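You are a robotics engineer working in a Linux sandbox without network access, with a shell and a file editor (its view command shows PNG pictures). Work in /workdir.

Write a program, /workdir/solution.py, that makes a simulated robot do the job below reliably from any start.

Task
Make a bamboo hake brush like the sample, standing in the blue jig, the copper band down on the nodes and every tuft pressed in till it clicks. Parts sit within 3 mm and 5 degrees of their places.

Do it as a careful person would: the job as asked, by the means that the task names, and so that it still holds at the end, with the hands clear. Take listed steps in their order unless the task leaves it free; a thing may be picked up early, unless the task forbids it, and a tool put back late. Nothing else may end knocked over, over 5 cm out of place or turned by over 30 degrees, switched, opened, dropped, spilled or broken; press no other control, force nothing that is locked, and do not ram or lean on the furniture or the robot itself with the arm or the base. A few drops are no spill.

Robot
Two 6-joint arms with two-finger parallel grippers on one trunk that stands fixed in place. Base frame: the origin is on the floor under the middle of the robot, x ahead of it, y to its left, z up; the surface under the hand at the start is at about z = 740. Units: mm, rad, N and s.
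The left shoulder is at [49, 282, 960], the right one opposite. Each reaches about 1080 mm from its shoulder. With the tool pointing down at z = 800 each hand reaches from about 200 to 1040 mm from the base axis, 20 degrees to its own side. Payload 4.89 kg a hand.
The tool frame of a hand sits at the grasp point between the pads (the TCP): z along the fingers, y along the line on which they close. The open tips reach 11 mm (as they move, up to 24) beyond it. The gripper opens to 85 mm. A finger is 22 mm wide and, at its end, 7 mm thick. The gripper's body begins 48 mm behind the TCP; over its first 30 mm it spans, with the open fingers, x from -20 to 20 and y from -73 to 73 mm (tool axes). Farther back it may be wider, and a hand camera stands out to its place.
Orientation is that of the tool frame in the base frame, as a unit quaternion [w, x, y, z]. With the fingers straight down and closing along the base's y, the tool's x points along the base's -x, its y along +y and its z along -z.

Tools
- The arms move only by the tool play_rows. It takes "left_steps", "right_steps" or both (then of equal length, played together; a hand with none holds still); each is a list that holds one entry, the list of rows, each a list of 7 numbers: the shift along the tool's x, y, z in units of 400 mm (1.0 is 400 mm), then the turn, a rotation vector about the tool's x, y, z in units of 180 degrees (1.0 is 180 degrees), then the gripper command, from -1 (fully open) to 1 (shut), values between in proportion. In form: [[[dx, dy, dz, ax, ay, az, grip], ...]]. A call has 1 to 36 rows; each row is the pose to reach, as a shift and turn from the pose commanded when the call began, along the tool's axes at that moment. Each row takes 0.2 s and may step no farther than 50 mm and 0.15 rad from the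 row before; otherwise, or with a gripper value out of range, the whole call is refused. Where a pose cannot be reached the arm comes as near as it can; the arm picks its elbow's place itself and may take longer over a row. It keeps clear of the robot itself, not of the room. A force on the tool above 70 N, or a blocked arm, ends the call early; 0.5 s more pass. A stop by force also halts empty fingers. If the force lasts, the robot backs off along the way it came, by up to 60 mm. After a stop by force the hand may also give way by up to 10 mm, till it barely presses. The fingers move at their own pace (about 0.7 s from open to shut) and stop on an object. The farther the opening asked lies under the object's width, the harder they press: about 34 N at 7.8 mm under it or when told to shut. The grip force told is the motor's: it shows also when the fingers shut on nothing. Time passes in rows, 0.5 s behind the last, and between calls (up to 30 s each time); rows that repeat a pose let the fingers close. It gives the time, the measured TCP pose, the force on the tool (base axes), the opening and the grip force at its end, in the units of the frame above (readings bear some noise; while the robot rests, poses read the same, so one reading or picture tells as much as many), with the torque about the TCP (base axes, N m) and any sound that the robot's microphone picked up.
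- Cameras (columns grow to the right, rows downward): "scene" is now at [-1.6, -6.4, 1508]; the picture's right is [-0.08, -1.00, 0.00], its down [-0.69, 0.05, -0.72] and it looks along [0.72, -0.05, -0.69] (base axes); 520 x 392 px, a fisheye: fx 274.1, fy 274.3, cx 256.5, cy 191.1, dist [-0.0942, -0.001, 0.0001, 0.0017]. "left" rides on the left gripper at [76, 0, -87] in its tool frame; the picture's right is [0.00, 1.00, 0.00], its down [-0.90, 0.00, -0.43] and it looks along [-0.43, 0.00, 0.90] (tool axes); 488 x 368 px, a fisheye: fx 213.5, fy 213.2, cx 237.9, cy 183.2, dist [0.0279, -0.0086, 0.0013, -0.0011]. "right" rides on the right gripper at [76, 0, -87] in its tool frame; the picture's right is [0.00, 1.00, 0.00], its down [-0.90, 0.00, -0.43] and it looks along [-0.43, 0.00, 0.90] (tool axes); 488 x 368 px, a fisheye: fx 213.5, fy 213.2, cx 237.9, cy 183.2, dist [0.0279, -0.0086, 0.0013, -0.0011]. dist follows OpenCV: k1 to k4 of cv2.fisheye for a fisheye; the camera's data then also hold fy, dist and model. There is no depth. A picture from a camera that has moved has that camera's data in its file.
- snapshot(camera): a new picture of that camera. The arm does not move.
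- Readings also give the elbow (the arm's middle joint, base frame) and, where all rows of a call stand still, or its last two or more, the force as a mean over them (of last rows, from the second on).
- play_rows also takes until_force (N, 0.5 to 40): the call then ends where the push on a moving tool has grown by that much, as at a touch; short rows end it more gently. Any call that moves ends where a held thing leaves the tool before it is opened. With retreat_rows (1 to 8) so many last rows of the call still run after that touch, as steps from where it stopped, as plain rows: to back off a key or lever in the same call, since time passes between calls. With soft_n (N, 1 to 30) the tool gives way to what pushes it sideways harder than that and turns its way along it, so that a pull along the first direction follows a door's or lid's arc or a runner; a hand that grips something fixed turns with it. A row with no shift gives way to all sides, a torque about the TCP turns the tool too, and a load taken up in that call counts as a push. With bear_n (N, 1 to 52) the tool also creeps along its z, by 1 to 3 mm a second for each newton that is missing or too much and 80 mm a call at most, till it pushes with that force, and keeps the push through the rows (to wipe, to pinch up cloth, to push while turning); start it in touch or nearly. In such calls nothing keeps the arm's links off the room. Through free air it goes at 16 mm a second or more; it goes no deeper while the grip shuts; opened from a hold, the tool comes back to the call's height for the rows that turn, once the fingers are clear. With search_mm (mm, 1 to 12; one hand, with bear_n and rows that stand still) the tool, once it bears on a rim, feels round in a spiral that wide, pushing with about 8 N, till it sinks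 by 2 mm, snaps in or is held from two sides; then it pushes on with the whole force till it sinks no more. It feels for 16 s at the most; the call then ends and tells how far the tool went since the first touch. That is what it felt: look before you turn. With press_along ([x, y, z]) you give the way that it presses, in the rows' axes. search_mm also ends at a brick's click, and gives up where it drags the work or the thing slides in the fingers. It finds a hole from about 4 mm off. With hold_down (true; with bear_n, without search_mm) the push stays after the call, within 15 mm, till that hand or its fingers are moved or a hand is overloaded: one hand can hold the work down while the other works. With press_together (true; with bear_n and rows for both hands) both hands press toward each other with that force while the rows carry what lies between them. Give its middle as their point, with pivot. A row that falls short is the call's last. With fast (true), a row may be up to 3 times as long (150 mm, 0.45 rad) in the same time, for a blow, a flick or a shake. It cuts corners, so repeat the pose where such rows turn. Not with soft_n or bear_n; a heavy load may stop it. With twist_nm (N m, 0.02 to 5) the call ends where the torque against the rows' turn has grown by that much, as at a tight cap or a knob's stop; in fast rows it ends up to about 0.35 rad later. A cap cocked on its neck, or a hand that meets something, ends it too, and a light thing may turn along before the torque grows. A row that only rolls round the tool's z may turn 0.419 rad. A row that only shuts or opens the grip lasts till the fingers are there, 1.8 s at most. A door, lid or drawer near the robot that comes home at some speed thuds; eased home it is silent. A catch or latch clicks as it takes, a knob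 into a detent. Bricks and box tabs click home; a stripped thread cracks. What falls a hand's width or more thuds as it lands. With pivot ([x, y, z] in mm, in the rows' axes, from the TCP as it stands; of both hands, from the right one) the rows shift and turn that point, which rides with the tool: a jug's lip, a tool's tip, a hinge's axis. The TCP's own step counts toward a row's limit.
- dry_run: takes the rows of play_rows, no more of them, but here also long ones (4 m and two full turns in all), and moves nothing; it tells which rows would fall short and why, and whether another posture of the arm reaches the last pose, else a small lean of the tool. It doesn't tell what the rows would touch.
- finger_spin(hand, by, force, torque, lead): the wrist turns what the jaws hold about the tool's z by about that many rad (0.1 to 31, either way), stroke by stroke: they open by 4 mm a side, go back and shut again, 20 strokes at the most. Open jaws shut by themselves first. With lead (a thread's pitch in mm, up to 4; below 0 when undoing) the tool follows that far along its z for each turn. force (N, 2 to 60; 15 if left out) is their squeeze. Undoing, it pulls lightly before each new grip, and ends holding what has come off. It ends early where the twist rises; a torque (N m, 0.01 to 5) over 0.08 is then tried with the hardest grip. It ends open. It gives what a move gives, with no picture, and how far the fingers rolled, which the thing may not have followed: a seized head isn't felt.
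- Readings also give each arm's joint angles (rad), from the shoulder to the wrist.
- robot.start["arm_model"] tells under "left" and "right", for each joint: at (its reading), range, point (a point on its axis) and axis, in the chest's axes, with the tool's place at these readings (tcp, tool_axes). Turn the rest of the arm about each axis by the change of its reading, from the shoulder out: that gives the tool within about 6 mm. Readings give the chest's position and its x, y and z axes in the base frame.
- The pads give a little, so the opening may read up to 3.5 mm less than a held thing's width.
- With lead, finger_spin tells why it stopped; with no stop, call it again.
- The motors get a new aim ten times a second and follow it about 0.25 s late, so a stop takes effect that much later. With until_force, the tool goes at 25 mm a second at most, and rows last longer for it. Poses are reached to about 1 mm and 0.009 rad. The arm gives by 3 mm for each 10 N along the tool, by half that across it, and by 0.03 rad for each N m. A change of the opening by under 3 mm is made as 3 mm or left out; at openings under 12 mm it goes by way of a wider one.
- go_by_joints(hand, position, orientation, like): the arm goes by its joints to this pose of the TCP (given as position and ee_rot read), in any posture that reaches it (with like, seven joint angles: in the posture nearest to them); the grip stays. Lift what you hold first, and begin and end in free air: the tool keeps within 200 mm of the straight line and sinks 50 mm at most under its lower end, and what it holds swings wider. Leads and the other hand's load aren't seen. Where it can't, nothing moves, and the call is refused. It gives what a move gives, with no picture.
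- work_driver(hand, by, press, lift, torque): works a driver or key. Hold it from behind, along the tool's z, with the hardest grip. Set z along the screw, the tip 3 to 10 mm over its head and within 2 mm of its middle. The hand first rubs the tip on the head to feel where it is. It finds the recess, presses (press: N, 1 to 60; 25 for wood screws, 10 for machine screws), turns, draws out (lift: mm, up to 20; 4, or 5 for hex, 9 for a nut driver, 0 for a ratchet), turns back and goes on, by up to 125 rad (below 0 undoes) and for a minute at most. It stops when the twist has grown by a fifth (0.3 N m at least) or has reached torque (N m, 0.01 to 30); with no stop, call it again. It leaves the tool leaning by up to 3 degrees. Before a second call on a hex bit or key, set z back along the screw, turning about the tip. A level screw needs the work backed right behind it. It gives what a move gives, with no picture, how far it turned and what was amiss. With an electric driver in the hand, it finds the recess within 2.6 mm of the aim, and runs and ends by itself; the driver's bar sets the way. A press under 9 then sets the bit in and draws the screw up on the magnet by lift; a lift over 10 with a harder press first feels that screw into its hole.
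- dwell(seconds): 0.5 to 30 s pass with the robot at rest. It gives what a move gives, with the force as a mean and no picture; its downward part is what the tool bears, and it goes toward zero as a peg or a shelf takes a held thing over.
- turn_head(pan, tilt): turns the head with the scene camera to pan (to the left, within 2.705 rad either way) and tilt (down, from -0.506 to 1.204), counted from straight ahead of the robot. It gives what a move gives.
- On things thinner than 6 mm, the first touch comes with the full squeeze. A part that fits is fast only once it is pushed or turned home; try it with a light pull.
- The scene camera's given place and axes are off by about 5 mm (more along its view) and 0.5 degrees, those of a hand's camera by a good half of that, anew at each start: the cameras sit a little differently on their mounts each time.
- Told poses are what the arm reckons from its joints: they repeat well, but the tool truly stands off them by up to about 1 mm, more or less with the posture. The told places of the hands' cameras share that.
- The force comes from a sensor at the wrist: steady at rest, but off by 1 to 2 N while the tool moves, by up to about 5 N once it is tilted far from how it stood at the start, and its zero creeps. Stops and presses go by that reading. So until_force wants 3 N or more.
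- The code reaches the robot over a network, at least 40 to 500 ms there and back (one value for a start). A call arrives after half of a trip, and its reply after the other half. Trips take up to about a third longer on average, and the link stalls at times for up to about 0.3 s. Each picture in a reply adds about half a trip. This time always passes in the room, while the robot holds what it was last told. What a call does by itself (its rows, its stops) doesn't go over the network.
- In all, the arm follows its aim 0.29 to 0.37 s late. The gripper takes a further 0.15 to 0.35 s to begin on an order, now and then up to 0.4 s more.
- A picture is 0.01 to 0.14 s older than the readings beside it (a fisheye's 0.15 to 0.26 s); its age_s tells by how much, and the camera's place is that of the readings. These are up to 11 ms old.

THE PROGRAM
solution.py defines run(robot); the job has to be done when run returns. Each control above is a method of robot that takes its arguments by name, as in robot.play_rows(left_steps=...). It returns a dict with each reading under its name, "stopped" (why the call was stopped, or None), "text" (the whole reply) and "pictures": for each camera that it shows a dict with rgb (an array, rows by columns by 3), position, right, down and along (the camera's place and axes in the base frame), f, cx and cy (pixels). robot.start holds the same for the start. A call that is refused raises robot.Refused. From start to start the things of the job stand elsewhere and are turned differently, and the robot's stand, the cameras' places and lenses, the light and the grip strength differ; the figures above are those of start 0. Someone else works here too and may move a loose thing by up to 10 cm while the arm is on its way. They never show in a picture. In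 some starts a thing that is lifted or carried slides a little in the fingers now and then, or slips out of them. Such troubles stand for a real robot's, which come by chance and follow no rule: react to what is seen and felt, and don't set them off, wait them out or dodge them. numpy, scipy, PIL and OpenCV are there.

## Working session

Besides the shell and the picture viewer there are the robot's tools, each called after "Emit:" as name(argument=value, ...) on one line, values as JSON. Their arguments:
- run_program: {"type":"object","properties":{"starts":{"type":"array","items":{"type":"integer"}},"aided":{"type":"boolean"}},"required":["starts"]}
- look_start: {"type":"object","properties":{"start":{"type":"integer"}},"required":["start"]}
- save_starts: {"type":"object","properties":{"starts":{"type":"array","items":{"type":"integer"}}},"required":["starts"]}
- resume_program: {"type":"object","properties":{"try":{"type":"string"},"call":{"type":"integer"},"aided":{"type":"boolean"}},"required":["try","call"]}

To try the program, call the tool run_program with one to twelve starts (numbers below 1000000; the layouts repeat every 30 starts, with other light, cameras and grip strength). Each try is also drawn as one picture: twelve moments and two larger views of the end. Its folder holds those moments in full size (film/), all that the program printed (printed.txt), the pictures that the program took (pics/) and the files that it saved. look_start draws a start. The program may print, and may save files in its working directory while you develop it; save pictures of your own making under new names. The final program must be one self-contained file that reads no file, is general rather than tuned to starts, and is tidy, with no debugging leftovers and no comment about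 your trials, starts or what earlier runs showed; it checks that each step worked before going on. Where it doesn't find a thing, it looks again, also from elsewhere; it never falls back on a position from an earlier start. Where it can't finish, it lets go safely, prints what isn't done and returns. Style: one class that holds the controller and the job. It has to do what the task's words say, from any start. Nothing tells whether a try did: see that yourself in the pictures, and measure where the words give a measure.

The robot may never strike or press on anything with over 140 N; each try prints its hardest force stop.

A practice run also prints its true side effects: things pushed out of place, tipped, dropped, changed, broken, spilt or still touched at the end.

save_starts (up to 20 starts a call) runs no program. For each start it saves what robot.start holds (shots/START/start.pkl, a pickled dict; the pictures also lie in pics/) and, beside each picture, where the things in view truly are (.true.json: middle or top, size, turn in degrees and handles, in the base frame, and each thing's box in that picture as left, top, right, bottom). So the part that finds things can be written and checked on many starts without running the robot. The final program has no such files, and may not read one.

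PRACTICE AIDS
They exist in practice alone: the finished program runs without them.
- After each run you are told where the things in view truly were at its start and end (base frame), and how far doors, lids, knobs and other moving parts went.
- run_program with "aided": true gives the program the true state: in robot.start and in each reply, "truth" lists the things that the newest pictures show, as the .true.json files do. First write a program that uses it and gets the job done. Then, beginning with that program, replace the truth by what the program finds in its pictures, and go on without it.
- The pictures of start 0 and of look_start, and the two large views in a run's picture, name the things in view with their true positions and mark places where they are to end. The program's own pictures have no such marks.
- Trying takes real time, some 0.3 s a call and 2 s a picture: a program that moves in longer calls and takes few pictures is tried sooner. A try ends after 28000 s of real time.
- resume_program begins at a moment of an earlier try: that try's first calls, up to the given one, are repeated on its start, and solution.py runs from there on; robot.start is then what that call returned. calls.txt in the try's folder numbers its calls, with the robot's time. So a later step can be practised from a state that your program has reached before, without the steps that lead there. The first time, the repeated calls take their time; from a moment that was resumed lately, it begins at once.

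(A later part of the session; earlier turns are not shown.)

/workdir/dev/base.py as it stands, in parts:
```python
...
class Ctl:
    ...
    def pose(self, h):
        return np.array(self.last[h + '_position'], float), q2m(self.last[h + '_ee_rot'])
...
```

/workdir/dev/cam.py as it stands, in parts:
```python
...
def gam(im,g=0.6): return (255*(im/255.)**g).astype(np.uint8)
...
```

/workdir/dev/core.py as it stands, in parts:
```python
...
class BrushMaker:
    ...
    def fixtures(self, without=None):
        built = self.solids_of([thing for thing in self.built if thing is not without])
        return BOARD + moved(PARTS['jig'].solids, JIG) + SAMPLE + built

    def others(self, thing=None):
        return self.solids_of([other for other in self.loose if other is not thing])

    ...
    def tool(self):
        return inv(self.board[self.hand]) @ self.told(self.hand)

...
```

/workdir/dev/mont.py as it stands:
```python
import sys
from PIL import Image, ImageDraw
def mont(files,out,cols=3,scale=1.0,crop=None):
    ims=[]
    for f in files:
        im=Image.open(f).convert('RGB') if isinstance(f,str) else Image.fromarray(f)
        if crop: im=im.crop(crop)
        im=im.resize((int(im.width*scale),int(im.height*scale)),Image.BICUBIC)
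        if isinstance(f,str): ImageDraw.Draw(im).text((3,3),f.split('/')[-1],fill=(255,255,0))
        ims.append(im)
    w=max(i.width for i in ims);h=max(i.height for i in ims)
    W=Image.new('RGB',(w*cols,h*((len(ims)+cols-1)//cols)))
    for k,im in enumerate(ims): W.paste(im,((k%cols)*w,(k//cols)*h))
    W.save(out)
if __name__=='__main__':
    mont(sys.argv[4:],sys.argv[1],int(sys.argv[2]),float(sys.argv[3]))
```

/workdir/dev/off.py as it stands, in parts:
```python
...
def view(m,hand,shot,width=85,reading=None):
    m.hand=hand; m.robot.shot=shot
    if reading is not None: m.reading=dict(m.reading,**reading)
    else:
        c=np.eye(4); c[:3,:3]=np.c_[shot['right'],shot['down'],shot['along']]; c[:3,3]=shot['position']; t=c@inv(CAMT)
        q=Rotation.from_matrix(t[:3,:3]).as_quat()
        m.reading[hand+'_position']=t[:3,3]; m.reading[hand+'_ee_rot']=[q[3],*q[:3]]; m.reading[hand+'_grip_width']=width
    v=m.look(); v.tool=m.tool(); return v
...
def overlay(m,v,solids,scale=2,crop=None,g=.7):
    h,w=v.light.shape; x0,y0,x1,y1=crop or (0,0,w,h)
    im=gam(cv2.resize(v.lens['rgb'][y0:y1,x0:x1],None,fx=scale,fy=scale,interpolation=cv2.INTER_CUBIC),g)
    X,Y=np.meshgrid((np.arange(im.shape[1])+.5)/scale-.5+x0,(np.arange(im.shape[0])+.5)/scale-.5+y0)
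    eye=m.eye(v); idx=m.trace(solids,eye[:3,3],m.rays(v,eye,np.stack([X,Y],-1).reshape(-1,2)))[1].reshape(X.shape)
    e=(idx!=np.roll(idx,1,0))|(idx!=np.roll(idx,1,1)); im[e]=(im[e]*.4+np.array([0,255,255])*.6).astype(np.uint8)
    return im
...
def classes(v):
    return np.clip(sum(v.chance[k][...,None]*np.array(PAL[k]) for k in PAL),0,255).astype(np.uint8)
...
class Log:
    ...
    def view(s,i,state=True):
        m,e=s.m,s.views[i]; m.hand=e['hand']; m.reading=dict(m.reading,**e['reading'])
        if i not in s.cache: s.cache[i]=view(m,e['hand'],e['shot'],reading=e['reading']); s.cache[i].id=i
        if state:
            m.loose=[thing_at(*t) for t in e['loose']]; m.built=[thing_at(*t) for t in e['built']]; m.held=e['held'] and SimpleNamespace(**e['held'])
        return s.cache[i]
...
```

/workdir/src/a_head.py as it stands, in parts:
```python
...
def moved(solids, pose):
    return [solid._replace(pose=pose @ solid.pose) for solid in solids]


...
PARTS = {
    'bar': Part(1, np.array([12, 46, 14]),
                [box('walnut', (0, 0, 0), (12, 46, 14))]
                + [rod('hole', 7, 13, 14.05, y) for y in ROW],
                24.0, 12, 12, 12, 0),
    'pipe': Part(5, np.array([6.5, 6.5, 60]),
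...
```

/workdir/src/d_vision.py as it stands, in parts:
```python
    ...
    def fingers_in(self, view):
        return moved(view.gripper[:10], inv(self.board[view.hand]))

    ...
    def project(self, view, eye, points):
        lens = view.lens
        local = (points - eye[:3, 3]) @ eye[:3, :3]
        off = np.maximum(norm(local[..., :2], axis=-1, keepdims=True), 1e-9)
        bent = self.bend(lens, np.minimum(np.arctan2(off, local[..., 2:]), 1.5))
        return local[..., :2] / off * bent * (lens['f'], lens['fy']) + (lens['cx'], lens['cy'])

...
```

```bash
cd /workdir; cat src/f_job.py; cat mk.sh; cat dev/wrap.py
```

```text
    # ---- Getting to know the bench ----

    def shift_board(self, jig):
        """Moves the working hand's idea of the board to a jig seen at this pose."""
        yaw = wrapped(2 * np.arctan2(jig[1, 0], jig[0, 0])) / 2
        self.board[self.hand] = self.board[self.hand] @ frame(jig[:3, 3] - JIG[:3, 3], yaw * UP)

    def find_jig(self):
        for x, y in ((-40, 60), (-40, -120), (-40, 260), (-220, 60), (80, 60), (-220, 300)):
            self.travel(self.camera_over((x, y * SIDES[self.hand], 320), 0), 85)
            views = [self.look()]
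            jigs = self.find('jig', views, self.guesses('jig', views, []), [])
            if jigs:
                self.shift_board(jigs[0].pose)
                self.board = dict.fromkeys(SIDES, self.board[self.hand])
                return
        raise RuntimeError('the jig is nowhere to be seen')

    def calibrate(self):
        """Learns from the jig how the hand's camera sits and where this arm reckons the board."""
        hand, side = self.hand, SIDES[self.hand]
        views = []
        for heading, height in ((90, 290), (90, 172), (0, 172), (-90, 172)):
            self.travel(self.camera_over((0, 0, height), side * heading * DEG), 85)
            views.append(self.look())

        over = placed(self.aim(), (26, 0, 26 + TIP + 9))
        self.travel(over, 0)
        if not self.play(self.path((nudged(over, -20 * UP), 1.6)), touch=4):
            raise RuntimeError('the jig was not felt where it was seen')
        self.shift_board(nudged(JIG, (self.tool()[2, 3] - 26 - SHUT_TIP) * UP))

        def model(view, values):
            return (self.eye(view) @ frame(values[:3], values[3:6] / 100),
                    nudged(JIG, (*values[6:8], 0), values[8] / 100 * UP))

        ways = np.diag([1, 1, 1, 0, 0, 0.01])[[0, 1, 2, 5]]
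        poses = [self.align(self.judge('jig', [JIG], [view], BOARD), JIG, ways) for view in views]
        for _ in range(3):
            matches = [(view, self.match_edges(view, 'jig', pose, BOARD))
                       for view, pose in zip(views, poses)]
            if min(len(match[0]) for _, match in matches) < 80:
                raise RuntimeError("the jig's edges are not clear to see")
            values = self.solve(model, matches, [4, 4, 4, 0.7, 0.7, 0.7, 9, 9, 3], 0.08)
            self.mount[hand] = self.mount[hand] @ frame(values[:3], values[3:6] / 100)
            self.shift_board(model(views[0], values)[1])
            poses = [JIG] * len(views)
        return views

    def look_from(self, x, y, headings=(0, 90, -90)):
        """A wide picture from over this place, if a hand can get there."""
        for hand, heading in product(self.hands_for(np.array([x, y, 0])), headings):
            tool = self.camera_over((x, y, 300), heading * DEG)
            if self.posture(hand, tool)[0]:
                self.use(hand)
                self.travel(tool, 85)
                return [self.look()]
        return []

    def take_stock(self, views, hints=()):
        """Renews the list of loose parts from the pictures; tells whether none is missing."""
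        def lacking(kind):
            return PARTS[kind].count - sum(thing.kind == kind for thing in self.built + self.loose)

        def add(kind, groups):
            found = self.find(kind, views, groups, self.fixtures() + self.others())
            self.loose += found[:lacking(kind)]

        def in_sight(pose, limit):
            return any(norm((self.eye(view) - pose)[:2, 3]) < limit for view in views)

        former = [(thing.kind, thing.pose) for thing in self.loose if in_sight(thing.pose, 150)]
        self.loose = [thing for thing in self.loose if not in_sight(thing.pose, 150)]
        kinds = ('band', 'bar', 'tuft', 'pipe')
        for kind in filter(lacking, kinds):
            add(kind, [[pose] for name, pose in [*former, *RACK_SLOTS, *hints]
                       if name == kind and in_sight(pose, 330)])
        for kind in filter(lacking, kinds):
            add(kind, self.guesses(kind, views, self.fixtures() + self.others()))
        return not any(map(lacking, kinds))

    def search(self, near, hints=(), views=()):
        """Looks from more and more places round this one until every loose part is found."""
        views = list(views)
        places = sorted(product((-270, -140, 50, 200), range(-560, 561, 160)),
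                        key=lambda place: np.hypot(place[0] + 30 - near[0], place[1] - near[1]))
        for place in places:
            new = self.look_from(*place)
            views += new
            if new and len(views) > 1 and self.take_stock(views[-4:], hints):
                return
        raise RuntimeError('a part is nowhere to be seen')

    def survey(self):
        self.find_jig()
        self.unexplored = [box('wood', (0, 0, 0), (900, 1200, 57)),
                           box('wood', (-40, 244, 0), (10, 106, 125))]
        views = []
        for hand, side in SIDES.items():
            self.use(hand)
            views += self.calibrate()[:1]
            views += self.look_from(80, 160 * side, (90 * side, 0)) + self.look_from(-150, 260 * side)
        if not self.take_stock(views):
            self.search((0, 0), views=views)
        self.unexplored = []

    # ---- Handling a part ----

    def look_down_on(self, thing, heading):
        """A close picture from straight above the thing, or from as near to that as is possible."""
        x, y, z = thing.pose[:3, 3]
        top = z + self.half_height(thing.kind, thing.pose)
        for share in (1, 0.6, 0.3, 0):
            tool = self.camera_over((x, y, top + 130), heading, share)
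            if self.posture(self.hand, tool)[0]:
                break
        heights = self.height_map(self.fixtures() + self.others(), 9)
        gap = self.clearance(heights, apply(tool, self.skin(self.gripper(45), 12))) - 11
        self.travel(nudged(tool, max(-gap, 0) * UP), 45)
        return self.look()

    def pick(self, thing, transfer):
        kind, part, grasp = thing.kind, PARTS[thing.kind], transfer.grasp
        self.use(transfer.hand)
        planned = thing.pose
        views = [self.look_down_on(thing, heading_of(planned @ grasp))]
        self.measure(thing, views)
        self.travel(nudged(thing.pose @ grasp, (part.depth + 14) * UP), transfer.opening)
        views.append(self.look())
        self.measure(thing, views)
        if distance(thing.pose, planned) > 5:
            return False

        tool = thing.pose @ grasp
        over = placed(tool, (*tool[:2, 3], self.aim()[2, 3] - 6))
        if self.play(self.path((over, 5), (tool, 5), (tool, 5)), touch=5):
            raise RuntimeError(f'the fingers met something on their way to the {kind}')
        miss = apply(inv(self.tool()), tool[:3, 3]) * (1, 0, 1)
        self.set_opening(0)
        width = transfer.opening - 2 * FITS[0][0], transfer.opening - 2 * FITS[-1][0]
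        if not width[0] - 4 < self.width() < width[1] + 2:
            self.set_opening(transfer.opening)
            raise RuntimeError(f'the fingers did not close on the {kind}')
        self.loose = [other for other in self.loose if other is not thing]
        self.held = SimpleNamespace(kind=kind, pose=frame(miss) @ inv(grasp), width=self.width(),
                                    opening=transfer.opening)
        return True

    def check_held(self, view):
        """Gives the held part's pose, and notes it if the part has slid in the fingers."""
        kind, tool, eye = self.held.kind, self.tool(), self.eye(view)
        part, expected = PARTS[kind], tool @ self.held.pose
        x, y, z = tool[:3, :3].T
        swing = y / part.half.max()
        arm = expected[:3, 3] - apply(tool, (TIP - 10) * UP)
        ways = np.array([[*z, 0, 0, 0], [*np.cross(swing, arm), *swing], [*x, 0, 0, 0], [*y, 0, 0, 0]])
        around = self.fixtures() + self.others()
        verdict = self.judge(kind, [expected], [view], around)
        rough = self.align(verdict, expected, ways[:2 if part.solids[0].round else 3], (3, 1.5, 0.7))
        pose = self.sharpen(kind, expected, rough, [view], around, ways, (3, 3, 1.5, 0.7))
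        ends = np.outer((-1, 1), part.half * (part.half == part.half.max()))
        seen, due = (self.project(view, eye, apply(option, ends)) for option in (pose, expected))
        self.slide = norm(seen - due, axis=1)
        if norm(seen - due, axis=1).max() < 2:
            pose = self.sharpen(kind, expected, expected, [view], around, ways, (0.2, 0.2, 0.2, 0.3))
        self.held.pose = inv(tool) @ pose
        return pose

    def hover(self, goal, offset):
        """Holds the part, turned like the goal, at an offset from it; gives a picture and its pose."""
        for _ in range(3):
            self.travel(nudged(goal, offset) @ inv(self.held.pose))
            view = self.look()
            pose = self.check_held(view)
            if norm(turn_of(pose @ inv(goal))) < 1.2 * DEG:
                break
        return view, pose

    def let_go(self):
        """Eases off whatever the part presses on, opens the fingers and gives the part."""
        held, self.held = self.held, None
        thing = thing_at(held.kind, self.tool() @ held.pose)
        eased = nudged(self.aim(), np.clip(self.force()[2] - 2, 0, 20) / 2 * UP)
        self.play([eased] * 2)
        self.set_opening(held.opening)
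        return thing

    def set_down(self, goal):
        _, pose = self.hover(goal, 14 * UP)
        down = nudged(self.aim(), goal[:3, 3] - pose[:3, 3])
        self.play(self.path((nudged(down, 3 * UP), 5), (nudged(down, -6 * UP), 1)), touch=3)
        thing = self.let_go()
        thing.pose = placed(goal, (*thing.pose[:2, 3], goal[2, 3]))
        self.loose.append(thing)

    def target(self, kind, seat, view):
        """Where the seat truly is, going by the parts that are already in place."""
        position = seat[:3, 3].copy()
        pipes = [thing for thing in self.built if thing.kind == 'pipe']
        if kind == 'pipe':
            holes = apply(self.built[0].pose, np.outer(ROW, (0, 1, 0)))
            position[:2] = min(holes, key=lambda hole: abs(hole[1] - position[1]))[:2]
        elif kind == 'band':
            position[:2] = np.mean([pipe.pose[:2, 3] for pipe in pipes], 0)
        elif kind == 'tuft':
            pipe = min(pipes, key=lambda thing: distance(thing.pose, seat))
            self.remeasure(pipe, view)
            position[:2] = apply(pipe.pose, 60 * UP)[:2]
        return position

    def remeasure(self, thing, view):
        """Updates where a part stands in the brush; a pipe may lean about its foot."""
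        around = self.fixtures(thing) + self.others()
        if self.held:
            around += moved(PARTS[self.held.kind].solids, self.tool() @ self.held.pose)
        ways = self.freedoms(thing.kind, thing.pose)
        if thing.kind == 'pipe':
            ways = np.array([[0.5, 0, 0, 0, 1 / 120, 0], [0, 0.5, 0, -1 / 120, 0, 0]])
        verdict = self.judge(thing.kind, [thing.pose], [view], around)
        pose = self.align(verdict, thing.pose, ways, (1, 0.5))
        thing.pose = self.sharpen(thing.kind, thing.pose, pose, [view], around, ways, [1.2] * len(ways))
        return verdict(thing.pose)[1]

    def insert(self, home):
        """Lowers the part to the tool pose at which it is home, feeling round if it is stopped."""
        def height():
            return self.tool()[2, 3] - home[2, 3]

        kind, entry = self.held.kind, PARTS[self.held.kind].entry
        calm, clicks = self.force(), self.clicks
        probes = iter(PROBES)
        shift = np.zeros(3)
        for _ in range(len(PROBES)):
            end = nudged(home, shift)
            over = nudged(end, max(entry + 3, height() + 2 if shift.any() else 0) * UP)
            lift = placed(over, (*self.aim()[:2, 3], max(over[2, 3], self.aim()[2, 3])))
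            self.play(self.path((lift, 5), (over, 5), (over, 5), (nudged(end, (entry - 3) * UP), 1.6),
                                (nudged(end, 4 * UP), 5), (nudged(end, -9 * UP), 1.6)), touch=4)
            if kind == 'tuft':
                if height() < entry - 2 and self.press(clicks):
                    return
            else:
                if 2.5 < height() < entry - 1:
                    self.play(self.path((nudged(end, -9 * UP), 2)), touch=8)
                if height() < min(entry / 2, 8):
                    return
            push = (self.force() - calm) * (1, 1, 0)
            if norm(push) > 2:
                shift = shift + 0.8 * push / norm(push)
            else:
                shift = home[:3, :2] @ next(probes) * (1, 1, 0)
        raise RuntimeError(f'the {kind} does not go in')

    def press(self, clicks):
        """Pushes on the tuft, harder each time; tells whether there has been a new click."""
        for force in (17, 25):
            if self.clicks == clicks:
                self.play(self.path((nudged(self.aim(), -18 * UP), 1.6)),
                          touch=force - np.clip(self.force()[2], 0, 12))
        return self.clicks > clicks

    def seat(self, goal):
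        kind, part = self.held.kind, PARTS[self.held.kind]
        beside = (goal @ inv(self.held.pose))[:3, 0] * part.aside
        view, pose = self.hover(goal, (part.entry + part.hover) * UP + beside)
        foot = pose[:3, 3] - part.half[2] * pose[:3, 2] * np.sign(pose[2, 2])
        self.insert(nudged(self.aim(), self.target(kind, goal, view) - part.half[2] * UP - foot))
        thing = self.let_go()
        thing.pose = placed(goal, (*thing.pose[:2, 3], goal[2, 3]))
        self.built.append(thing)

    # ---- The job ----

    def put_aside(self):
        """Sets what the hand holds down in an open place."""
        thing = thing_at(self.held.kind, self.tool() @ self.held.pose)
        level = self.levelled(thing.kind, thing.pose)
        tool = level @ inv(self.held.pose)
        pitch = np.arctan2(tool[2, 0], -tool[2, 2]) / DEG
        ground = self.ground(self.fixtures() + self.others())
        for transfer in self.set_downs(thing, self.hand, inv(self.held.pose), pitch, self.held.opening, ground):
            return self.set_down(transfer.goal)
        raise RuntimeError(f'no open place for the {thing.kind}')

    def persist(self, step, hints=()):
        """Repeats the step until it says that it is done, taking stock anew after any trouble."""
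        lost = None
        for _ in range(16):
            try:
                if self.held:
                    self.put_aside()
                elif lost is not None:
                    self.search(lost, hints)
                lost = None
                if step():
                    return
            except RuntimeError as trouble:
                print(f'Trouble: {trouble}.')
                lost = self.tool()[:2, 3]
        raise RuntimeError('too much has gone wrong')

    def carry(self, things, seat, coming=()):
        """Makes one transfer; tells whether that has filled the seat."""
        thing, transfer = self.choose(things, seat, coming)
        if not self.pick(thing, transfer):
            return False
        if transfer.final:
            self.seat(transfer.goal)
        else:
            self.set_down(transfer.goal)
        return transfer.final

    def ready_tufts(self):
        """Stands up or moves a tuft that could not be taken once the brush is in the way."""
        seat = SEATS[-1][1]
        ground = self.ground(self.fixtures() + BRUSH)
        awkward = [thing for thing in self.loose
                   if thing.kind == 'tuft' and not self.direct(thing, seat, ground)]
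        if awkward:
            self.carry(awkward, seat, BRUSH)
        return not awkward

    def fill(self, kind, seat):
        things = [thing for thing in self.loose if thing.kind == kind]
        if not things:
            raise RuntimeError(f'no {kind} is known')
        return self.carry(things, seat)

    def inspect(self, things):
        """Looks down on parts that were just put in, and notes how they stand."""
        view = self.look_down_on(things[len(things) // 2], heading_of(self.aim()))
        for thing in things:
            if self.remeasure(thing, view) < 0.8 * LEAST_SHARE[thing.kind]:
                raise RuntimeError(f'a {thing.kind} is not in its place')

    def make_brush(self):
        self.survey()
        self.persist(self.ready_tufts)
        for number, (kind, seat) in enumerate(SEATS):
            self.persist(lambda: self.fill(kind, seat), [(kind, seat)])
            if number in (0, 5):
                self.inspect([thing for thing in self.built if thing.kind == kind])

    def withdraw(self):
        """Lets go of anything still held and takes both hands out of the way."""
        for step in (lambda: self.held and self.put_aside(), self.park):
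            try:
                step()
            except RuntimeError as trouble:
                print(f'Trouble: {trouble}.')

    def run(self):
        try:
            self.make_brush()
            print('The brush is made.')
        except (RuntimeError, self.robot.Refused) as trouble:
            missing = ', '.join(kind for kind, _ in SEATS[len(self.built):])
            print(f'Not finished: {trouble}. Still to be put in: {missing or "nothing"}.')
        self.withdraw()


def run(robot):
    BrushMaker(robot).run()
#!/bin/sh
cd /workdir
if [ "$1" = final ]; then cat src/*.py > solution.py; else cat src/*.py dev/wrap.py > solution.py; fi
python3 -m py_compile solution.py && wc -l solution.py


# ======== practice-only logging wrapper ========
import pickle, time, traceback
np.set_printoptions(suppress=True, precision=2, linewidth=220)
NAMES = {'bar': 'butt bar', 'pipe': 'bamboo pipe', 'band': 'copper band', 'tuft': 'hair tuft'}
def _d(p): return '%s z%s y%.1f' % (np.round(p[:3, 3], 2), np.round(p[:3, 2], 3), np.rad2deg(np.arctan2(p[1, 1], p[0, 1])))
class Proxy:
    def __init__(s, r, m): s.r, s.m, s.start, s.Refused, s.n = r, m, r.start, r.Refused, 0
    def play_rows(s, **k):
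        s.n += 1; r = s.r.play_rows(**k); s.m.truth = r.get('truth'); h = s.m.hand
        s.m.calls.append((s.n, h, {q: v for q, v in r.items() if q not in ('pictures',)}, k))
        m = s.m
        if m.held and m.truth:
            c = [t for t in m.truth if NAMES[m.held.kind] in t['name']]; T = frame(r[h + '_position'], Rotation.from_quat(np.roll(r[h + '_ee_rot'], -1)).as_rotvec())
            t = min(c, key=lambda t: norm(t['centre'] - apply(T, m.held.pose[:3, 3]))) if c else None
            if t:
                now = apply(inv(T), np.array(t['centre'])); was = getattr(m.held, 'true', now); m.held.true = now
                if norm(now - was) > 1.6: m.say('    !!SLID', m.held.kind, now - was, 'tilt', t['tilt'], 'w', r[h + '_grip_width'], r[h + '_grip_force'], 'touch' * ('until_force' in k))
        extra = [l for l in r['text'].split('\n') if l.startswith('heard')]
        if extra: s.m.say('   ', extra)
        return r
    def snapshot(s, **k):
        s.n += 1; r = s.r.snapshot(**k); s.m.truth = r.get('truth'); return r
class Dev(BrushMaker):
    def __init__(s, robot):
        s.truth = None; s.calls = []; s.views = []; s.events = []; s.t0 = time.time(); s.tag = ''
        BrushMaker.__init__(s, Proxy(robot, s))
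    def say(s, *a): print('%6.1f #%d' % (s.reading['time'], s.robot.n), *a, flush=True)
    def true(s, kind, pose):
        c = [t for t in (s.truth or []) if NAMES.get(kind, 'jig') in t['name']]
        if not c: return ''
        p = (s.board[s.hand] @ pose)[:3, 3]; t = min(c, key=lambda t: norm(t['centre'] - p))
        return ' | est-true %s yaw %s tilt %s' % (np.round(p - t['centre'], 1), t.get('yaw'), t.get('tilt'))
    def look(s):
        v = BrushMaker.look(s); v.id = len(s.views); h = s.hand
        s.views.append(dict(id=v.id, call=s.robot.n, hand=h, shot=v.lens, reading={q: w for q, w in s.reading.items() if q not in ('pictures', 'arm_model')}, truth=s.truth,
                            held=s.held and dict(vars(s.held)), loose=[(t.kind, t.pose) for t in s.loose], built=[(t.kind, t.pose) for t in s.built], by=traceback.extract_stack()[-2].name, board=s.board[h], mount=s.mount[h]))
        return v
    def calibrate(s):
        r = BrushMaker.calibrate(s); h = s.hand
        s.say('calibrated', h, 'mount', s.mount[h][:3, 3], turn_of(s.mount[h]) / DEG, 'board', s.board[h][:3, 3], turn_of(s.board[h])[2] / DEG, s.true('jig', JIG)); return r
    def take_stock(s, views, hints=()):
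        t = time.process_time(); r = BrushMaker.take_stock(s, views, hints); s.say('stock', r, 'views', [v.id for v in views], 'cpu %.1f' % (time.process_time() - t))
        for q in s.loose: print('        ', q.kind, _d(q.pose), s.true(q.kind, q.pose))
        return r
    def choose(s, *a):
        t = time.process_time(); th, tr = BrushMaker.choose(s, *a); g = th.pose @ tr.grasp; e = tr.goal @ tr.grasp
        s.say('CHOOSE', th.kind, _d(th.pose), tr.hand, 'head %.0f pitch %.0f open %.1f' % (heading_of(g) / DEG, np.arcsin(g[2, 0]) / DEG, tr.opening), 'final' if tr.final else 'to %s head %.0f pitch %.0f' % (_d(tr.goal), heading_of(e) / DEG, np.arcsin(e[2, 0]) / DEG), 'cpu %.1f' % (time.process_time() - t)); return th, tr
    def measure(s, th, views):
        p = th.pose
        try: BrushMaker.measure(s, th, views)
        finally: s.events.append(('measure', th.kind, p, th.pose, [v.id for v in views])); s.say('  measure', [v.id for v in views], 'moved', th.pose[:3, 3] - p[:3, 3], _d(th.pose), s.true(th.kind, th.pose))
    def pick(s, th, tr):
        r = BrushMaker.pick(s, th, tr)
        if r and s.truth:
            T = s.told(s.hand); s.held.true = apply(inv(T), np.array(min([t for t in s.truth if NAMES[th.kind] in t['name']], key=lambda t: norm(t['centre'] - apply(T, s.held.pose[:3, 3])))['centre']))
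        s.say('  picked', r, 'w', s.width(), s.reading[s.hand + '_grip_force'], s.true(th.kind, s.tool() @ s.held.pose) if r else ''); return r
    def check_held(s, v):
        p = s.held.pose; r = BrushMaker.check_held(s, v); q = s.held.pose; s.events.append(('held', s.held.kind, p, q, v.id))
        s.say('  held', v.id, 'px', s.slide, 'shift', q[:3, 3] - p[:3, 3], 'turn', turn_of(q @ inv(p)) / DEG, 'w', s.width(), s.true(s.held.kind, r)); return r
    def remeasure(s, th, v):
        p = th.pose; r = BrushMaker.remeasure(s, th, v); s.events.append(('remeasure', th.kind, p, th.pose, v.id)); e = PARTS[th.kind].half[2] * UP
        s.say('  remeasure', v.id, th.kind, 'share %.2f' % r, 'top', apply(th.pose, e), 'moved', apply(th.pose, e) - apply(p, e), s.true(th.kind, th.pose)); return r
    def insert(s, home):
        s.home = home
        try: return BrushMaker.insert(s, home)
        finally: s.home = None
    def play(s, poses, openings=None, touch=None):
        r = BrushMaker.play(s, poses, openings, touch); home = getattr(s, 'home', None)
        if touch and s.held: s.say('    touch', touch, r, 'tool', s.tool()[:3, 3] - (home[:3, 3] if home is not None else 0), 'F', s.force(), s.true(s.held.kind, s.tool() @ s.held.pose))
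        return r
    def let_go(s):
        r = BrushMaker.let_go(s); s.say('  let go', _d(r.pose), s.true(r.kind, r.pose), 'real %.0f' % (time.time() - s.t0)); return r
def run(robot):
    m = Dev(robot)
    try: m.run()
    except Exception: traceback.print_exc(file=__import__('sys').stdout)
    m.say('end, real %.0f' % (time.time() - m.t0))
    pickle.dump(dict(views=m.views, events=m.events, calls=m.calls, board=m.board, mount=m.mount), open('log.pkl', 'wb'))
```

```bash
cd /workdir; cat dev/off.py; cat dev/t6.py dev/t8.py dev/t9.py dev/ed.py dev/t4.py dev/lay.py; ls runs; ls runs/011*
```

```text
import sys,pickle,json,time,os; sys.path.insert(0,'dev')
import numpy as np, cv2
src=''.join(open('src/'+f).read() for f in sorted(os.listdir('src')) if f.endswith('.py'))
open('dev/core.py','w').write(src)
from core import *
from cam import loadpic, gam
from mont import mont
np.set_printoptions(suppress=True,precision=2,linewidth=200)
a=np.deg2rad(25.5); CAMT=np.eye(4); CAMT[:3,:3]=np.array([[0,1,0],[-np.cos(a),0,-np.sin(a)],[-np.sin(a),0,np.cos(a)]]).T; CAMT[:3,3]=[76.4,0,-87.5]
class Fake:
    def __init__(s): s.start=pickle.load(open('shots/0/start.pkl','rb')); s.shot=None
    def snapshot(s,camera): return {'pictures':{camera:s.shot}}
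def maker():
    m=BrushMaker(Fake()); m.reading=dict(m.reading); m.unexplored=[]; return m
def view(m,hand,shot,width=85,reading=None):
    m.hand=hand; m.robot.shot=shot
    if reading is not None: m.reading=dict(m.reading,**reading)
    else:
        c=np.eye(4); c[:3,:3]=np.c_[shot['right'],shot['down'],shot['along']]; c[:3,3]=shot['position']; t=c@inv(CAMT)
        q=Rotation.from_matrix(t[:3,:3]).as_quat()
        m.reading[hand+'_position']=t[:3,3]; m.reading[hand+'_ee_rot']=[q[3],*q[:3]]; m.reading[hand+'_grip_width']=width
    v=m.look(); v.tool=m.tool(); return v
def start0():
    m=maker()
    m.board={'left':frame((649.9,-15,749)),'right':frame((650.8,-14.6,749))}
    M0={'left':[5.0,-0.73,1.3,0.06,0.1,0.1],'right':[-0.8,0,-4.45,-0.2,-0.23,-0.5]}
    m.mount={h:frame(M0[h][:3],np.array(M0[h][3:])/100) for h in M0}
    return m
def old(m,run,name,width=85):
    return view(m,name.split('_')[1],loadpic(f'runs/00{run}_start0/pics/{name}.png'),width)
def overlay(m,v,solids,scale=2,crop=None,g=.7):
    h,w=v.light.shape; x0,y0,x1,y1=crop or (0,0,w,h)
    im=gam(cv2.resize(v.lens['rgb'][y0:y1,x0:x1],None,fx=scale,fy=scale,interpolation=cv2.INTER_CUBIC),g)
    X,Y=np.meshgrid((np.arange(im.shape[1])+.5)/scale-.5+x0,(np.arange(im.shape[0])+.5)/scale-.5+y0)
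    eye=m.eye(v); idx=m.trace(solids,eye[:3,3],m.rays(v,eye,np.stack([X,Y],-1).reshape(-1,2)))[1].reshape(X.shape)
    e=(idx!=np.roll(idx,1,0))|(idx!=np.roll(idx,1,1)); im[e]=(im[e]*.4+np.array([0,255,255])*.6).astype(np.uint8)
    return im
PAL={'wood':(210,170,110),'table':(130,160,130),'iron':(0,0,255),'walnut':(120,0,160),'copper':(255,120,0),'bamboo':(255,255,0),'red':(255,0,0),'hair':(255,255,255),'hand':(50,50,50)}
def classes(v):
    return np.clip(sum(v.chance[k][...,None]*np.array(PAL[k]) for k in PAL),0,255).astype(np.uint8)
def desc(t):
    p=t.pose if hasattr(t,'pose') else t
    return '%s %s z-axis %s yaw %.1f'%(getattr(t,'kind',''),np.round(p[:3,3],2),np.round(p[:3,2],3),np.rad2deg(np.arctan2(p[1,1],p[0,1])))
import glob
KIND={'walnut butt bar':'bar','bamboo pipe':'pipe','copper band':'band','goat hair tuft':'tuft'}
class Log:
    def __init__(s,run):
        s.dir=glob.glob('runs/%03d_*'%run)[0]; d=pickle.load(open(s.dir+'/log.pkl','rb')); s.__dict__.update(d)
        s.m=maker(); s.m.board=dict(s.board); s.m.mount=dict(s.mount); s.cache={}
    def view(s,i,state=True):
        m,e=s.m,s.views[i]; m.hand=e['hand']; m.reading=dict(m.reading,**e['reading'])
        if i not in s.cache: s.cache[i]=view(m,e['hand'],e['shot'],reading=e['reading']); s.cache[i].id=i
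        if state:
            m.loose=[thing_at(*t) for t in e['loose']]; m.built=[thing_at(*t) for t in e['built']]; m.held=e['held'] and SimpleNamespace(**e['held'])
        return s.cache[i]
def edges(m,v,kind,pose,around,scale=5,pad=14,g=.7,size=None):
    eye=m.eye(v); o=m.project(v,eye,apply(pose,CORNERS*PARTS[kind].half)); c=(o.min(0)+o.max(0))/2
    hw=np.array(size)/2 if size else (o.max(0)-o.min(0))/2+pad
    x0,y0=np.maximum(c-hw,0).astype(int); x1,y1=np.minimum((x0,y0)+2*hw,v.light.shape[::-1]).astype(int)
    im=gam(cv2.resize(v.lens['rgb'][y0:y1,x0:x1],None,fx=scale,fy=scale,interpolation=cv2.INTER_CUBIC),g).copy()
    P,px,n,w=m.match_edges(v,kind,pose,around); pr=m.project(v,eye,apply(pose,P))
    f=lambda p:tuple(np.int32(np.round(((p-(x0,y0))+.5)*scale-.5)).tolist())
    for a,b in zip(pr,px): cv2.line(im,f(a),f(b),(255,0,0),1); cv2.circle(im,f(a),1,(0,255,255),-1)
    cv2.putText(im,str(getattr(v,'id','')),(3,14),0,.5,(255,255,255))
    return im
from off import *
L=Log(int(sys.argv[1])); ims=[]
for i in map(int,sys.argv[2:]):
    v=L.view(i); ims+=[gam(v.lens['rgb'],.8),classes(v)]
cv2.imwrite('v/a.png',np.vstack([np.hstack(ims[k:k+4]) for k in range(0,len(ims),4)])[...,::-1])
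from off import *
L=Log(int(sys.argv[1])); m=L.m
rng=np.random.default_rng(0)
for e in L.views:
    if e['by']!='hover' or (len(sys.argv)>2 and str(e['id']) not in sys.argv[2:]): continue
    v=L.view(e['id']); p0=m.held.pose.copy(); k=m.held.kind; foot=lambda p:apply(p,-PARTS[k].half[2]*UP)
    def rep(tag):
        q=m.held.pose; print('   ',tag,'px',m.slide,'foot err',foot(q)-foot(p0),'swing %.2f'%(turn_of(q@inv(p0))[1]/DEG))
    print(e['id'],k); m.check_held(v); rep('none      ')
    for name,d in (('z+4',frame((0,0,-4))),('x+3',frame((-3,0,0))),('x-3',frame((3,0,0))),('sw4',frame((0,0,14))@frame(turn=(0,4*DEG,0))@frame((0,0,-14))),('z8sw-6',frame((0,0,6))@frame(turn=(0,-6*DEG,0))@frame((0,0,-14)))):
        m.held.pose=d@p0; m.check_held(v); rep('%-10s'%name)
from off import *
L=Log(int(sys.argv[1])); m=L.m
V=[L.view(int(i)) for i in sys.argv[2:]]; m.loose=[]; t=time.time(); print(m.take_stock(V),time.time()-t)
for t in m.loose: print(desc(t))
import re,sys
def sub(p,a,b,n=1):
    s=open('src/'+p).read(); assert s.count(a)>=1,(p,a); assert n!=1 or s.count(a)==1,(p,a,s.count(a)); open('src/'+p,'w').write(s.replace(a,b))
def method(p,name,text):
    s=open('src/'+p).read(); m=re.search(r'(    @staticmethod\n)?    def %s\(.*?\n(?=\n    (?:def |@|# ----)|\n\ndef |\n*\Z)'%name,s,re.S); assert m,name
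    open('src/'+p,'w').write(s[:m.start()]+text.strip('\n')+'\n'+s[m.end():] if text else s[:m.start()]+s[m.end()+1:])
from off import *
from col import things
for s in range(30):
    m=maker(); T=things(s); B=[t for t in T if 'sample' in t['name']][0]['centre']; J=np.array([B[0]-120,B[1]+305,749.])
    m.board={h:frame(J) for h in SIDES}; m.hand='right'; m.aims['right']=m.board['right']@m.camera_over((-60,-330,300),0)
    for t in T:
        k={'walnut butt bar':'bar','bamboo pipe':'pipe','copper band':'band','goat hair tuft':'tuft'}.get(t['name'])
        if not k: continue
        p=np.array(t['centre'])-J
        if k in('bar','band'): R=frame(turn=(t['yaw']-90)*DEG*UP)
        elif t.get('tilt',0)>45: R=frame(turn=t['yaw']*DEG*UP)@frame(turn=(np.pi/2,0,0)); p[2]=6.8
        else: R=np.eye(4); p[2]+=.5*(k=='tuft')
        if k=='band': p[2]=7.5
        m.loose.append(thing_at(k,placed(R,p)))
    out=[]; t0=time.time()
    def carry(things,seat,extra=()):
        th,tr=m.choose(things,seat,extra); g=th.pose@tr.grasp; e=tr.goal@tr.grasp; m.hand=tr.hand; m.aims[tr.hand]=m.board[tr.hand]@e
        out.append('%s%s%.0f/%.0f/%.0f'%(th.kind[:3],tr.hand[0].upper(),heading_of(g)/DEG,np.arcsin(g[2,0])/DEG,tr.opening)+('' if tr.final else '>(%.0f,%.0f,%.0f)%.0f/%.0f'%(*tr.goal[:3,3],heading_of(e)/DEG,np.arcsin(e[2,0])/DEG)))
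        th.pose=tr.goal
        if tr.final: m.loose=[x for x in m.loose if x is not th]; m.built.append(th)
        return tr.final
    m.carry=carry
    try:
        for i in range(9):
            if m.ready_tufts(): break
        for k,seat in SEATS:
            for i in range(6):
                if m.fill(k,seat): break
    except RuntimeError as e: out.append('FAIL '+str(e))
    print(s,'%.1fs'%(time.time()-t0),' '.join(o for o in out if o!='pipL-90/0/29'))
from off import *
from col import things
def layout(s):
    m=maker(); T=things(s); B=[t for t in T if 'sample' in t['name']][0]['centre']; J=np.array([B[0]-120,B[1]+305,749.])
    m.board={h:frame(J) for h in SIDES}; m.hand='right'; m.aims['right']=m.board['right']@m.camera_over((-60,-330,300),0)
    for t in T:
        k={'walnut butt bar':'bar','bamboo pipe':'pipe','copper band':'band','goat hair tuft':'tuft'}.get(t['name'])
        if not k: continue
        p=np.array(t['centre'])-J
        if k in('bar','band'): R=frame(turn=(t['yaw']-90)*DEG*UP)
        elif t.get('tilt',0)>45: R=frame(turn=t['yaw']*DEG*UP)@frame(turn=(np.pi/2,0,0)); p[2]=6.8
        else: R=np.eye(4); p[2]+=.5*(k=='tuft')
        if k=='band': p[2]=7.5
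        m.loose.append(thing_at(k,placed(R,p)))
    return m
002_start1
004_start0
005_start0
006_start0
007_start0
008_start0
009_start0
010_start3
011_start1
011_start10
011_start7
runs/011_start1:
calls.txt
film
film.png
log.pkl
pics
printed.txt
solution.py

runs/011_start10:
calls.txt
film
film.png
log.pkl
pics
printed.txt
solution.py

runs/011_start7:
calls.txt
film
film.png
log.pkl
pics
printed.txt
solution.py
```

```bash
cd /workdir; python3 - <<'E'
s=open('dev/off.py').read()
s=s.replace("s.dir=glob.glob('runs/%03d_*'%run)[0];","r,_,st=str(run).partition(':'); s.dir=glob.glob('runs/%03d_start%s'%(int(r),st or '*'))[0];")
open('dev/off.py','w').write(s)
for f in ('t6','t8','t9'):
    s=open(f'dev/{f}.py').read().replace('Log(int(sys.argv[1]))','Log(sys.argv[1])'); open(f'dev/{f}.py','w').write(s)
E
cat > dev/t11.py <<'E'
from off import *
ims=[]
for a in sys.argv[1:]:
    r,ids=a.split('='); L=Log(r); m=L.m
    for i in map(int,ids.split(',')):
        v=L.view(i); k=m.held.kind; pose=m.tool()@m.held.pose
        around=m.fixtures()+m.others()
        eye=m.eye(v); o=m.project(v,eye,pose[:3,3][None])[0].astype(int); crop=(o[0]-35,o[1]-45,o[0]+35,o[1]+45)
        a1=gam(cv2.resize(v.lens['rgb'][crop[1]:crop[3],crop[0]:crop[2]],None,fx=4,fy=4,interpolation=cv2.INTER_CUBIC),.8)
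        a2=overlay(m,v,moved(PARTS[k].solids,pose)+m.fingers_in(v),4,crop)
        a3=cv2.resize(classes(v)[crop[1]:crop[3],crop[0]:crop[2]],None,fx=4,fy=4,interpolation=cv2.INTER_NEAREST)
        cv2.putText(a1,f'{r} {i}',(3,14),0,.5,(255,255,255))
        ims.append(np.vstack([a1,a2,a3]))
cv2.imwrite('v/a.png',np.hstack(ims)[...,::-1])
E
python3 dev/t11.py 11:1=38,44,48 11:7=44,47 11:10=44; grep -n "held\|CHOOSE\|touch\|let go\|heard" runs/011_start1/printed.txt | sed -n 40,90p
```

```text
82: 263.8 #126 CHOOSE tuft [ -40.  -148.    31.5] z[0. 0. 1.] y90.0 right head 90 pitch -0 open 29.5 final cpu 0.2
86: 283.6 #135   held 38 px [1.   0.68] shift [-0.06 -0.22 -0.02] turn [ 0.   -0.14 -0.  ] w 13.6  | est-true [-0.2  0.6 -0.5] yaw -90.0 tilt 1
88: 288.2 #136     touch 4 True tool [0.24 0.39 1.02] F [-0.2 -0.1  1.8]  | est-true [-0.3  0.1 -1.2] yaw -90.0 tilt 1
89: 288.2 #137     !!SLID tuft [ 0.99  0.46 -1.9 ] tilt 1 w 13.6 22.6 touch
90: 288.2 #137     ['heard: snap']
91: 291.1 #137     touch 15.2 True tool [ 0.54  0.29 -2.88] F [-0.4 -0.1  2.8]  | est-true [ 0.2  1.1 -3.1] yaw -90.0 tilt 1
92: 294.0 #139   let go [  1.17  35.16 150.62] z[-0.01 -0.01  1.  ] y90.1  | est-true [ 1.2  1.1 -4.1] yaw -90.0 tilt 0 real 572
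93: 294.0 #139 CHOOSE tuft [ -40.  -342.    31.5] z[0. 0. 1.] y90.0 right head 135 pitch -0 open 29.5 final cpu 0.2
97: 310.2 #147   held 41 px [1.85 0.82] shift [-0.01 -0.13  0.03] turn [ 0.   -0.15 -0.  ] w 13.9  | est-true [ 0.1  0.4 -0.9] yaw -135.0 tilt 1
99: 315.1 #148     touch 4 True tool [0.4  0.14 0.86] F [0.  0.  1.8]  | est-true [-0.4  0.7 -1.3] yaw -135.0 tilt 1
100: 315.1 #149     !!SLID tuft [ -0.84   0.13 -10.29] tilt 1 w 13.6 22.9 touch
101: 318.3 #149     touch 15.2 False tool [  0.4    0.34 -10.44] F [-0.3  0.1 13.3]  | est-true [ -0.3  -0.1 -11.6] yaw -135.0 tilt 1
102: 318.3 #150     !!SLID tuft [ 0.43  0.14 -9.81] tilt 1 w 13.6 23.0 touch
103: 318.3 #150     ['heard: snap']
104: 321.4 #150     touch 13.0 True tool [  0.6   -0.16 -20.24] F [-0.2  0.7  0.2]  | est-true [ -0.2   0.4 -21.4] yaw -135.0 tilt 1
105: 324.3 #152   let go [  0.83  17.51 133.26] z[ 0.   -0.01  1.  ] y45.1  | est-true [  0.8   0.4 -21.4] yaw -135.0 tilt 1 real 641
106: 324.3 #152 CHOOSE tuft [ -67.92 -337.35   24.5 ] z[0. 0. 1.] y90.0 right head 90 pitch -0 open 29.5 final cpu 0.1
110: 340.6 #160   held 44 px [2.03 0.83] shift [ 0.58  0.04 -0.04] turn [-0.    2.75 -0.  ] w 14.3  | est-true [-0.2  0.7 -0.5] yaw 180.0 tilt 1
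111: 343.5 #162   held 45 px [1.52 0.25] shift [0.08 0.01 0.06] turn [-0.    0.02 -0.  ] w 14.3  | est-true [-0.1 -0.1 -0.3] yaw 180.0 tilt 3
113: 347.1 #163     touch 4 True tool [0.63 0.03 8.78] F [-0.4 -0.3  1.6]  | est-true [ 0.  -0.4 -0.4] yaw 180.0 tilt 3
114: 350.5 #164     touch 4 True tool [ 0.03 -1.47  1.28] F [-0.2 -0.8  1. ]  | est-true [-0.6  0.1 -0.9] yaw 180.0 tilt 3
115: 350.5 #165     !!SLID tuft [ 0.42  0.43 -2.12] tilt 0 w 13.6 22.6 touch
116: 350.5 #165     ['heard: snap']
117: 353.4 #165     touch 16.0 True tool [ 0.43 -0.97 -2.82] F [0.1 0.  2.3]  | est-true [-0.1  0.6 -3. ] yaw 179.0 tilt 0
118: 356.3 #167   let go [  0.95  -0.34 150.69] z[-0. -0.  1.] y90.2  | est-true [ 0.9  0.6 -4. ] yaw 179.0 tilt 0 real 706
119: 356.3 #167 CHOOSE tuft [ -73.83 -399.81   24.5 ] z[0. 0. 1.] y90.0 right head 120 pitch -0 open 29.5 final cpu 0.1
123: 373.0 #175   held 48 px [ 5.58 10.72] shift [ 2.15  0.2  -5.36] turn [ 0.   13.73  0.  ] w 13.9  | est-true [ 0.1 -1.3  4.4] yaw -139.0 tilt 1
124: 375.9 #177   held 49 px [6.51 0.5 ] shift [ 1.56 -0.18  0.68] turn [-0.    9.37 -0.  ] w 13.9  | est-true [ 0.2 -4.3  3.2] yaw -139.0 tilt 14
125: 379.0 #179   held 50 px [3.86 1.11] shift [ 1.3  -0.11 -0.84] turn [0.   6.94 0.  ] w 13.9  | est-true [-0.6 -5.8  2.5] yaw -141.0 tilt 23
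127: 382.9 #180     touch 4 True tool [ 0.15 -0.72  7.01] F [-0.9 -0.   0.3]  | est-true [-0.4 -5.9  2.6] yaw -141.0 tilt 23
128: 386.8 #181     touch 4 True tool [ 0.35 -1.12 -2.39] F [-0.5  0.4  0.7]  | est-true [-0.2 -6.3  2.2] yaw -141.0 tilt 23
129: 389.2 #182     touch 16.3 True tool [ 0.85 -0.92 -2.69] F [-0.7  0.6  1.6]  | est-true [-0.6 -6.   2. ] yaw -140.0 tilt 23
130: 392.2 #183     touch 23.4 True tool [ 1.35 -0.52 -3.09] F [-0.4  0.2  4.2]  | est-true [-0.1 -5.5  2.6] yaw -140.0 tilt 23
131: 396.5 #184     touch 4 True tool [-0.86  0.48 -2.39] F [-0.1  0.4  0.7]  | est-true [-0.3 -5.8  2.2] yaw -140.0 tilt 22
132: 398.8 #185     touch 16.3 True tool [-0.86  0.88 -2.59] F [-0.1 -0.1  2.5]  | est-true [-0.3 -6.3  2. ] yaw -139.0 tilt 22
133: 401.5 #186     touch 22.5 True tool [-1.06  0.48 -2.89] F [-0.1  0.7  1.8]  | est-true [ 0.5 -5.6  2.8] yaw -139.0 tilt 22
134: 405.8 #187     touch 4 True tool [-1.15  0.38 -2.59] F [-0.1  0.6  0.9]  | est-true [ 0.4 -5.8  2. ] yaw -139.0 tilt 22
135: 408.0 #188     touch 16.1 True tool [-0.86  0.68 -2.79] F [ 0.  -0.3  3.3]  | est-true [-0.3 -5.5  2.8] yaw -139.0 tilt 22
136: 410.7 #189     touch 21.7 True tool [-0.66  0.48 -2.89] F [-0.4  0.2  2.6]  | est-true [-0.  -5.6  2.8] yaw -139.0 tilt 22
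137: 415.0 #190     touch 4 True tool [ 0.64  0.58 -2.19] F [-0.3  0.4  0.7]  | est-true [ 0.1 -5.7  2.4] yaw -139.0 tilt 21
138: 418.6 #191     touch 16.3 True tool [  1.24   0.88 -11.09] F [-0.4  0.3  2.4]  | est-true [-0.  -5.2  2.6] yaw -139.0 tilt 22
139: 421.4 #192     touch 22.6 True tool [  1.34   1.28 -11.69] F [-0.2  0.2  3.4]  | est-true [-0.  -5.9  1.9] yaw -139.0 tilt 21
140: 425.0 #193     touch 4 True tool [-0.55 -2.62  4.51] F [-0.4  1.2  0.3]  | est-true [ 0.1 -5.8  2.1] yaw -138.0 tilt 21
141: 425.0 #194     !!SLID tuft [ -4.05   0.21 -11.12] tilt 28 w 13.6 23.1 touch
142: 428.3 #194     touch 16.7 False tool [-0.25 -3.92 -7.29] F [-0.1 -1.8 12.8]  | est-true [ 0.3 -5.1 -9.7] yaw -139.0 tilt 28
143: 428.3 #195     !!SLID tuft [-0.98 -0.07 -3.13] tilt 31 w 13.6 23.1 touch
144: 430.8 #195     touch 13.0 True tool [ -0.35  -3.62 -10.59] F [ 0.  -0.5  1.7]  | est-true [  0.3  -4.7 -12.9] yaw -140.0 tilt 31
145: 435.5 #196     touch 4 True tool [-0.06  2.88 -2.29] F [-0.3  0.2  1.4]  | est-true [ -0.5  -4.3 -12.7] yaw -140.0 tilt 30
146: 438.0 #197     touch 15.6 True tool [ 0.14  3.18 -2.79] F [-0.4  0.2  2.6]  | est-true [ -0.3  -4.9 -13.1] yaw -140.0 tilt 31
147: 440.9 #198     touch 22.4 True tool [ 0.24  3.78 -3.19] F [-0.1 -0.5  3.9]  | est-true [ -0.   -4.2 -12.5] yaw -140.0 tilt 31
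148: 446.0 #199     touch 4 False tool [-1.65 -1.82 -8.69] F [-0.3  0.6  3.5]  | est-true [ -0.1  -5.  -13.1] yaw -140.0 tilt 30
```

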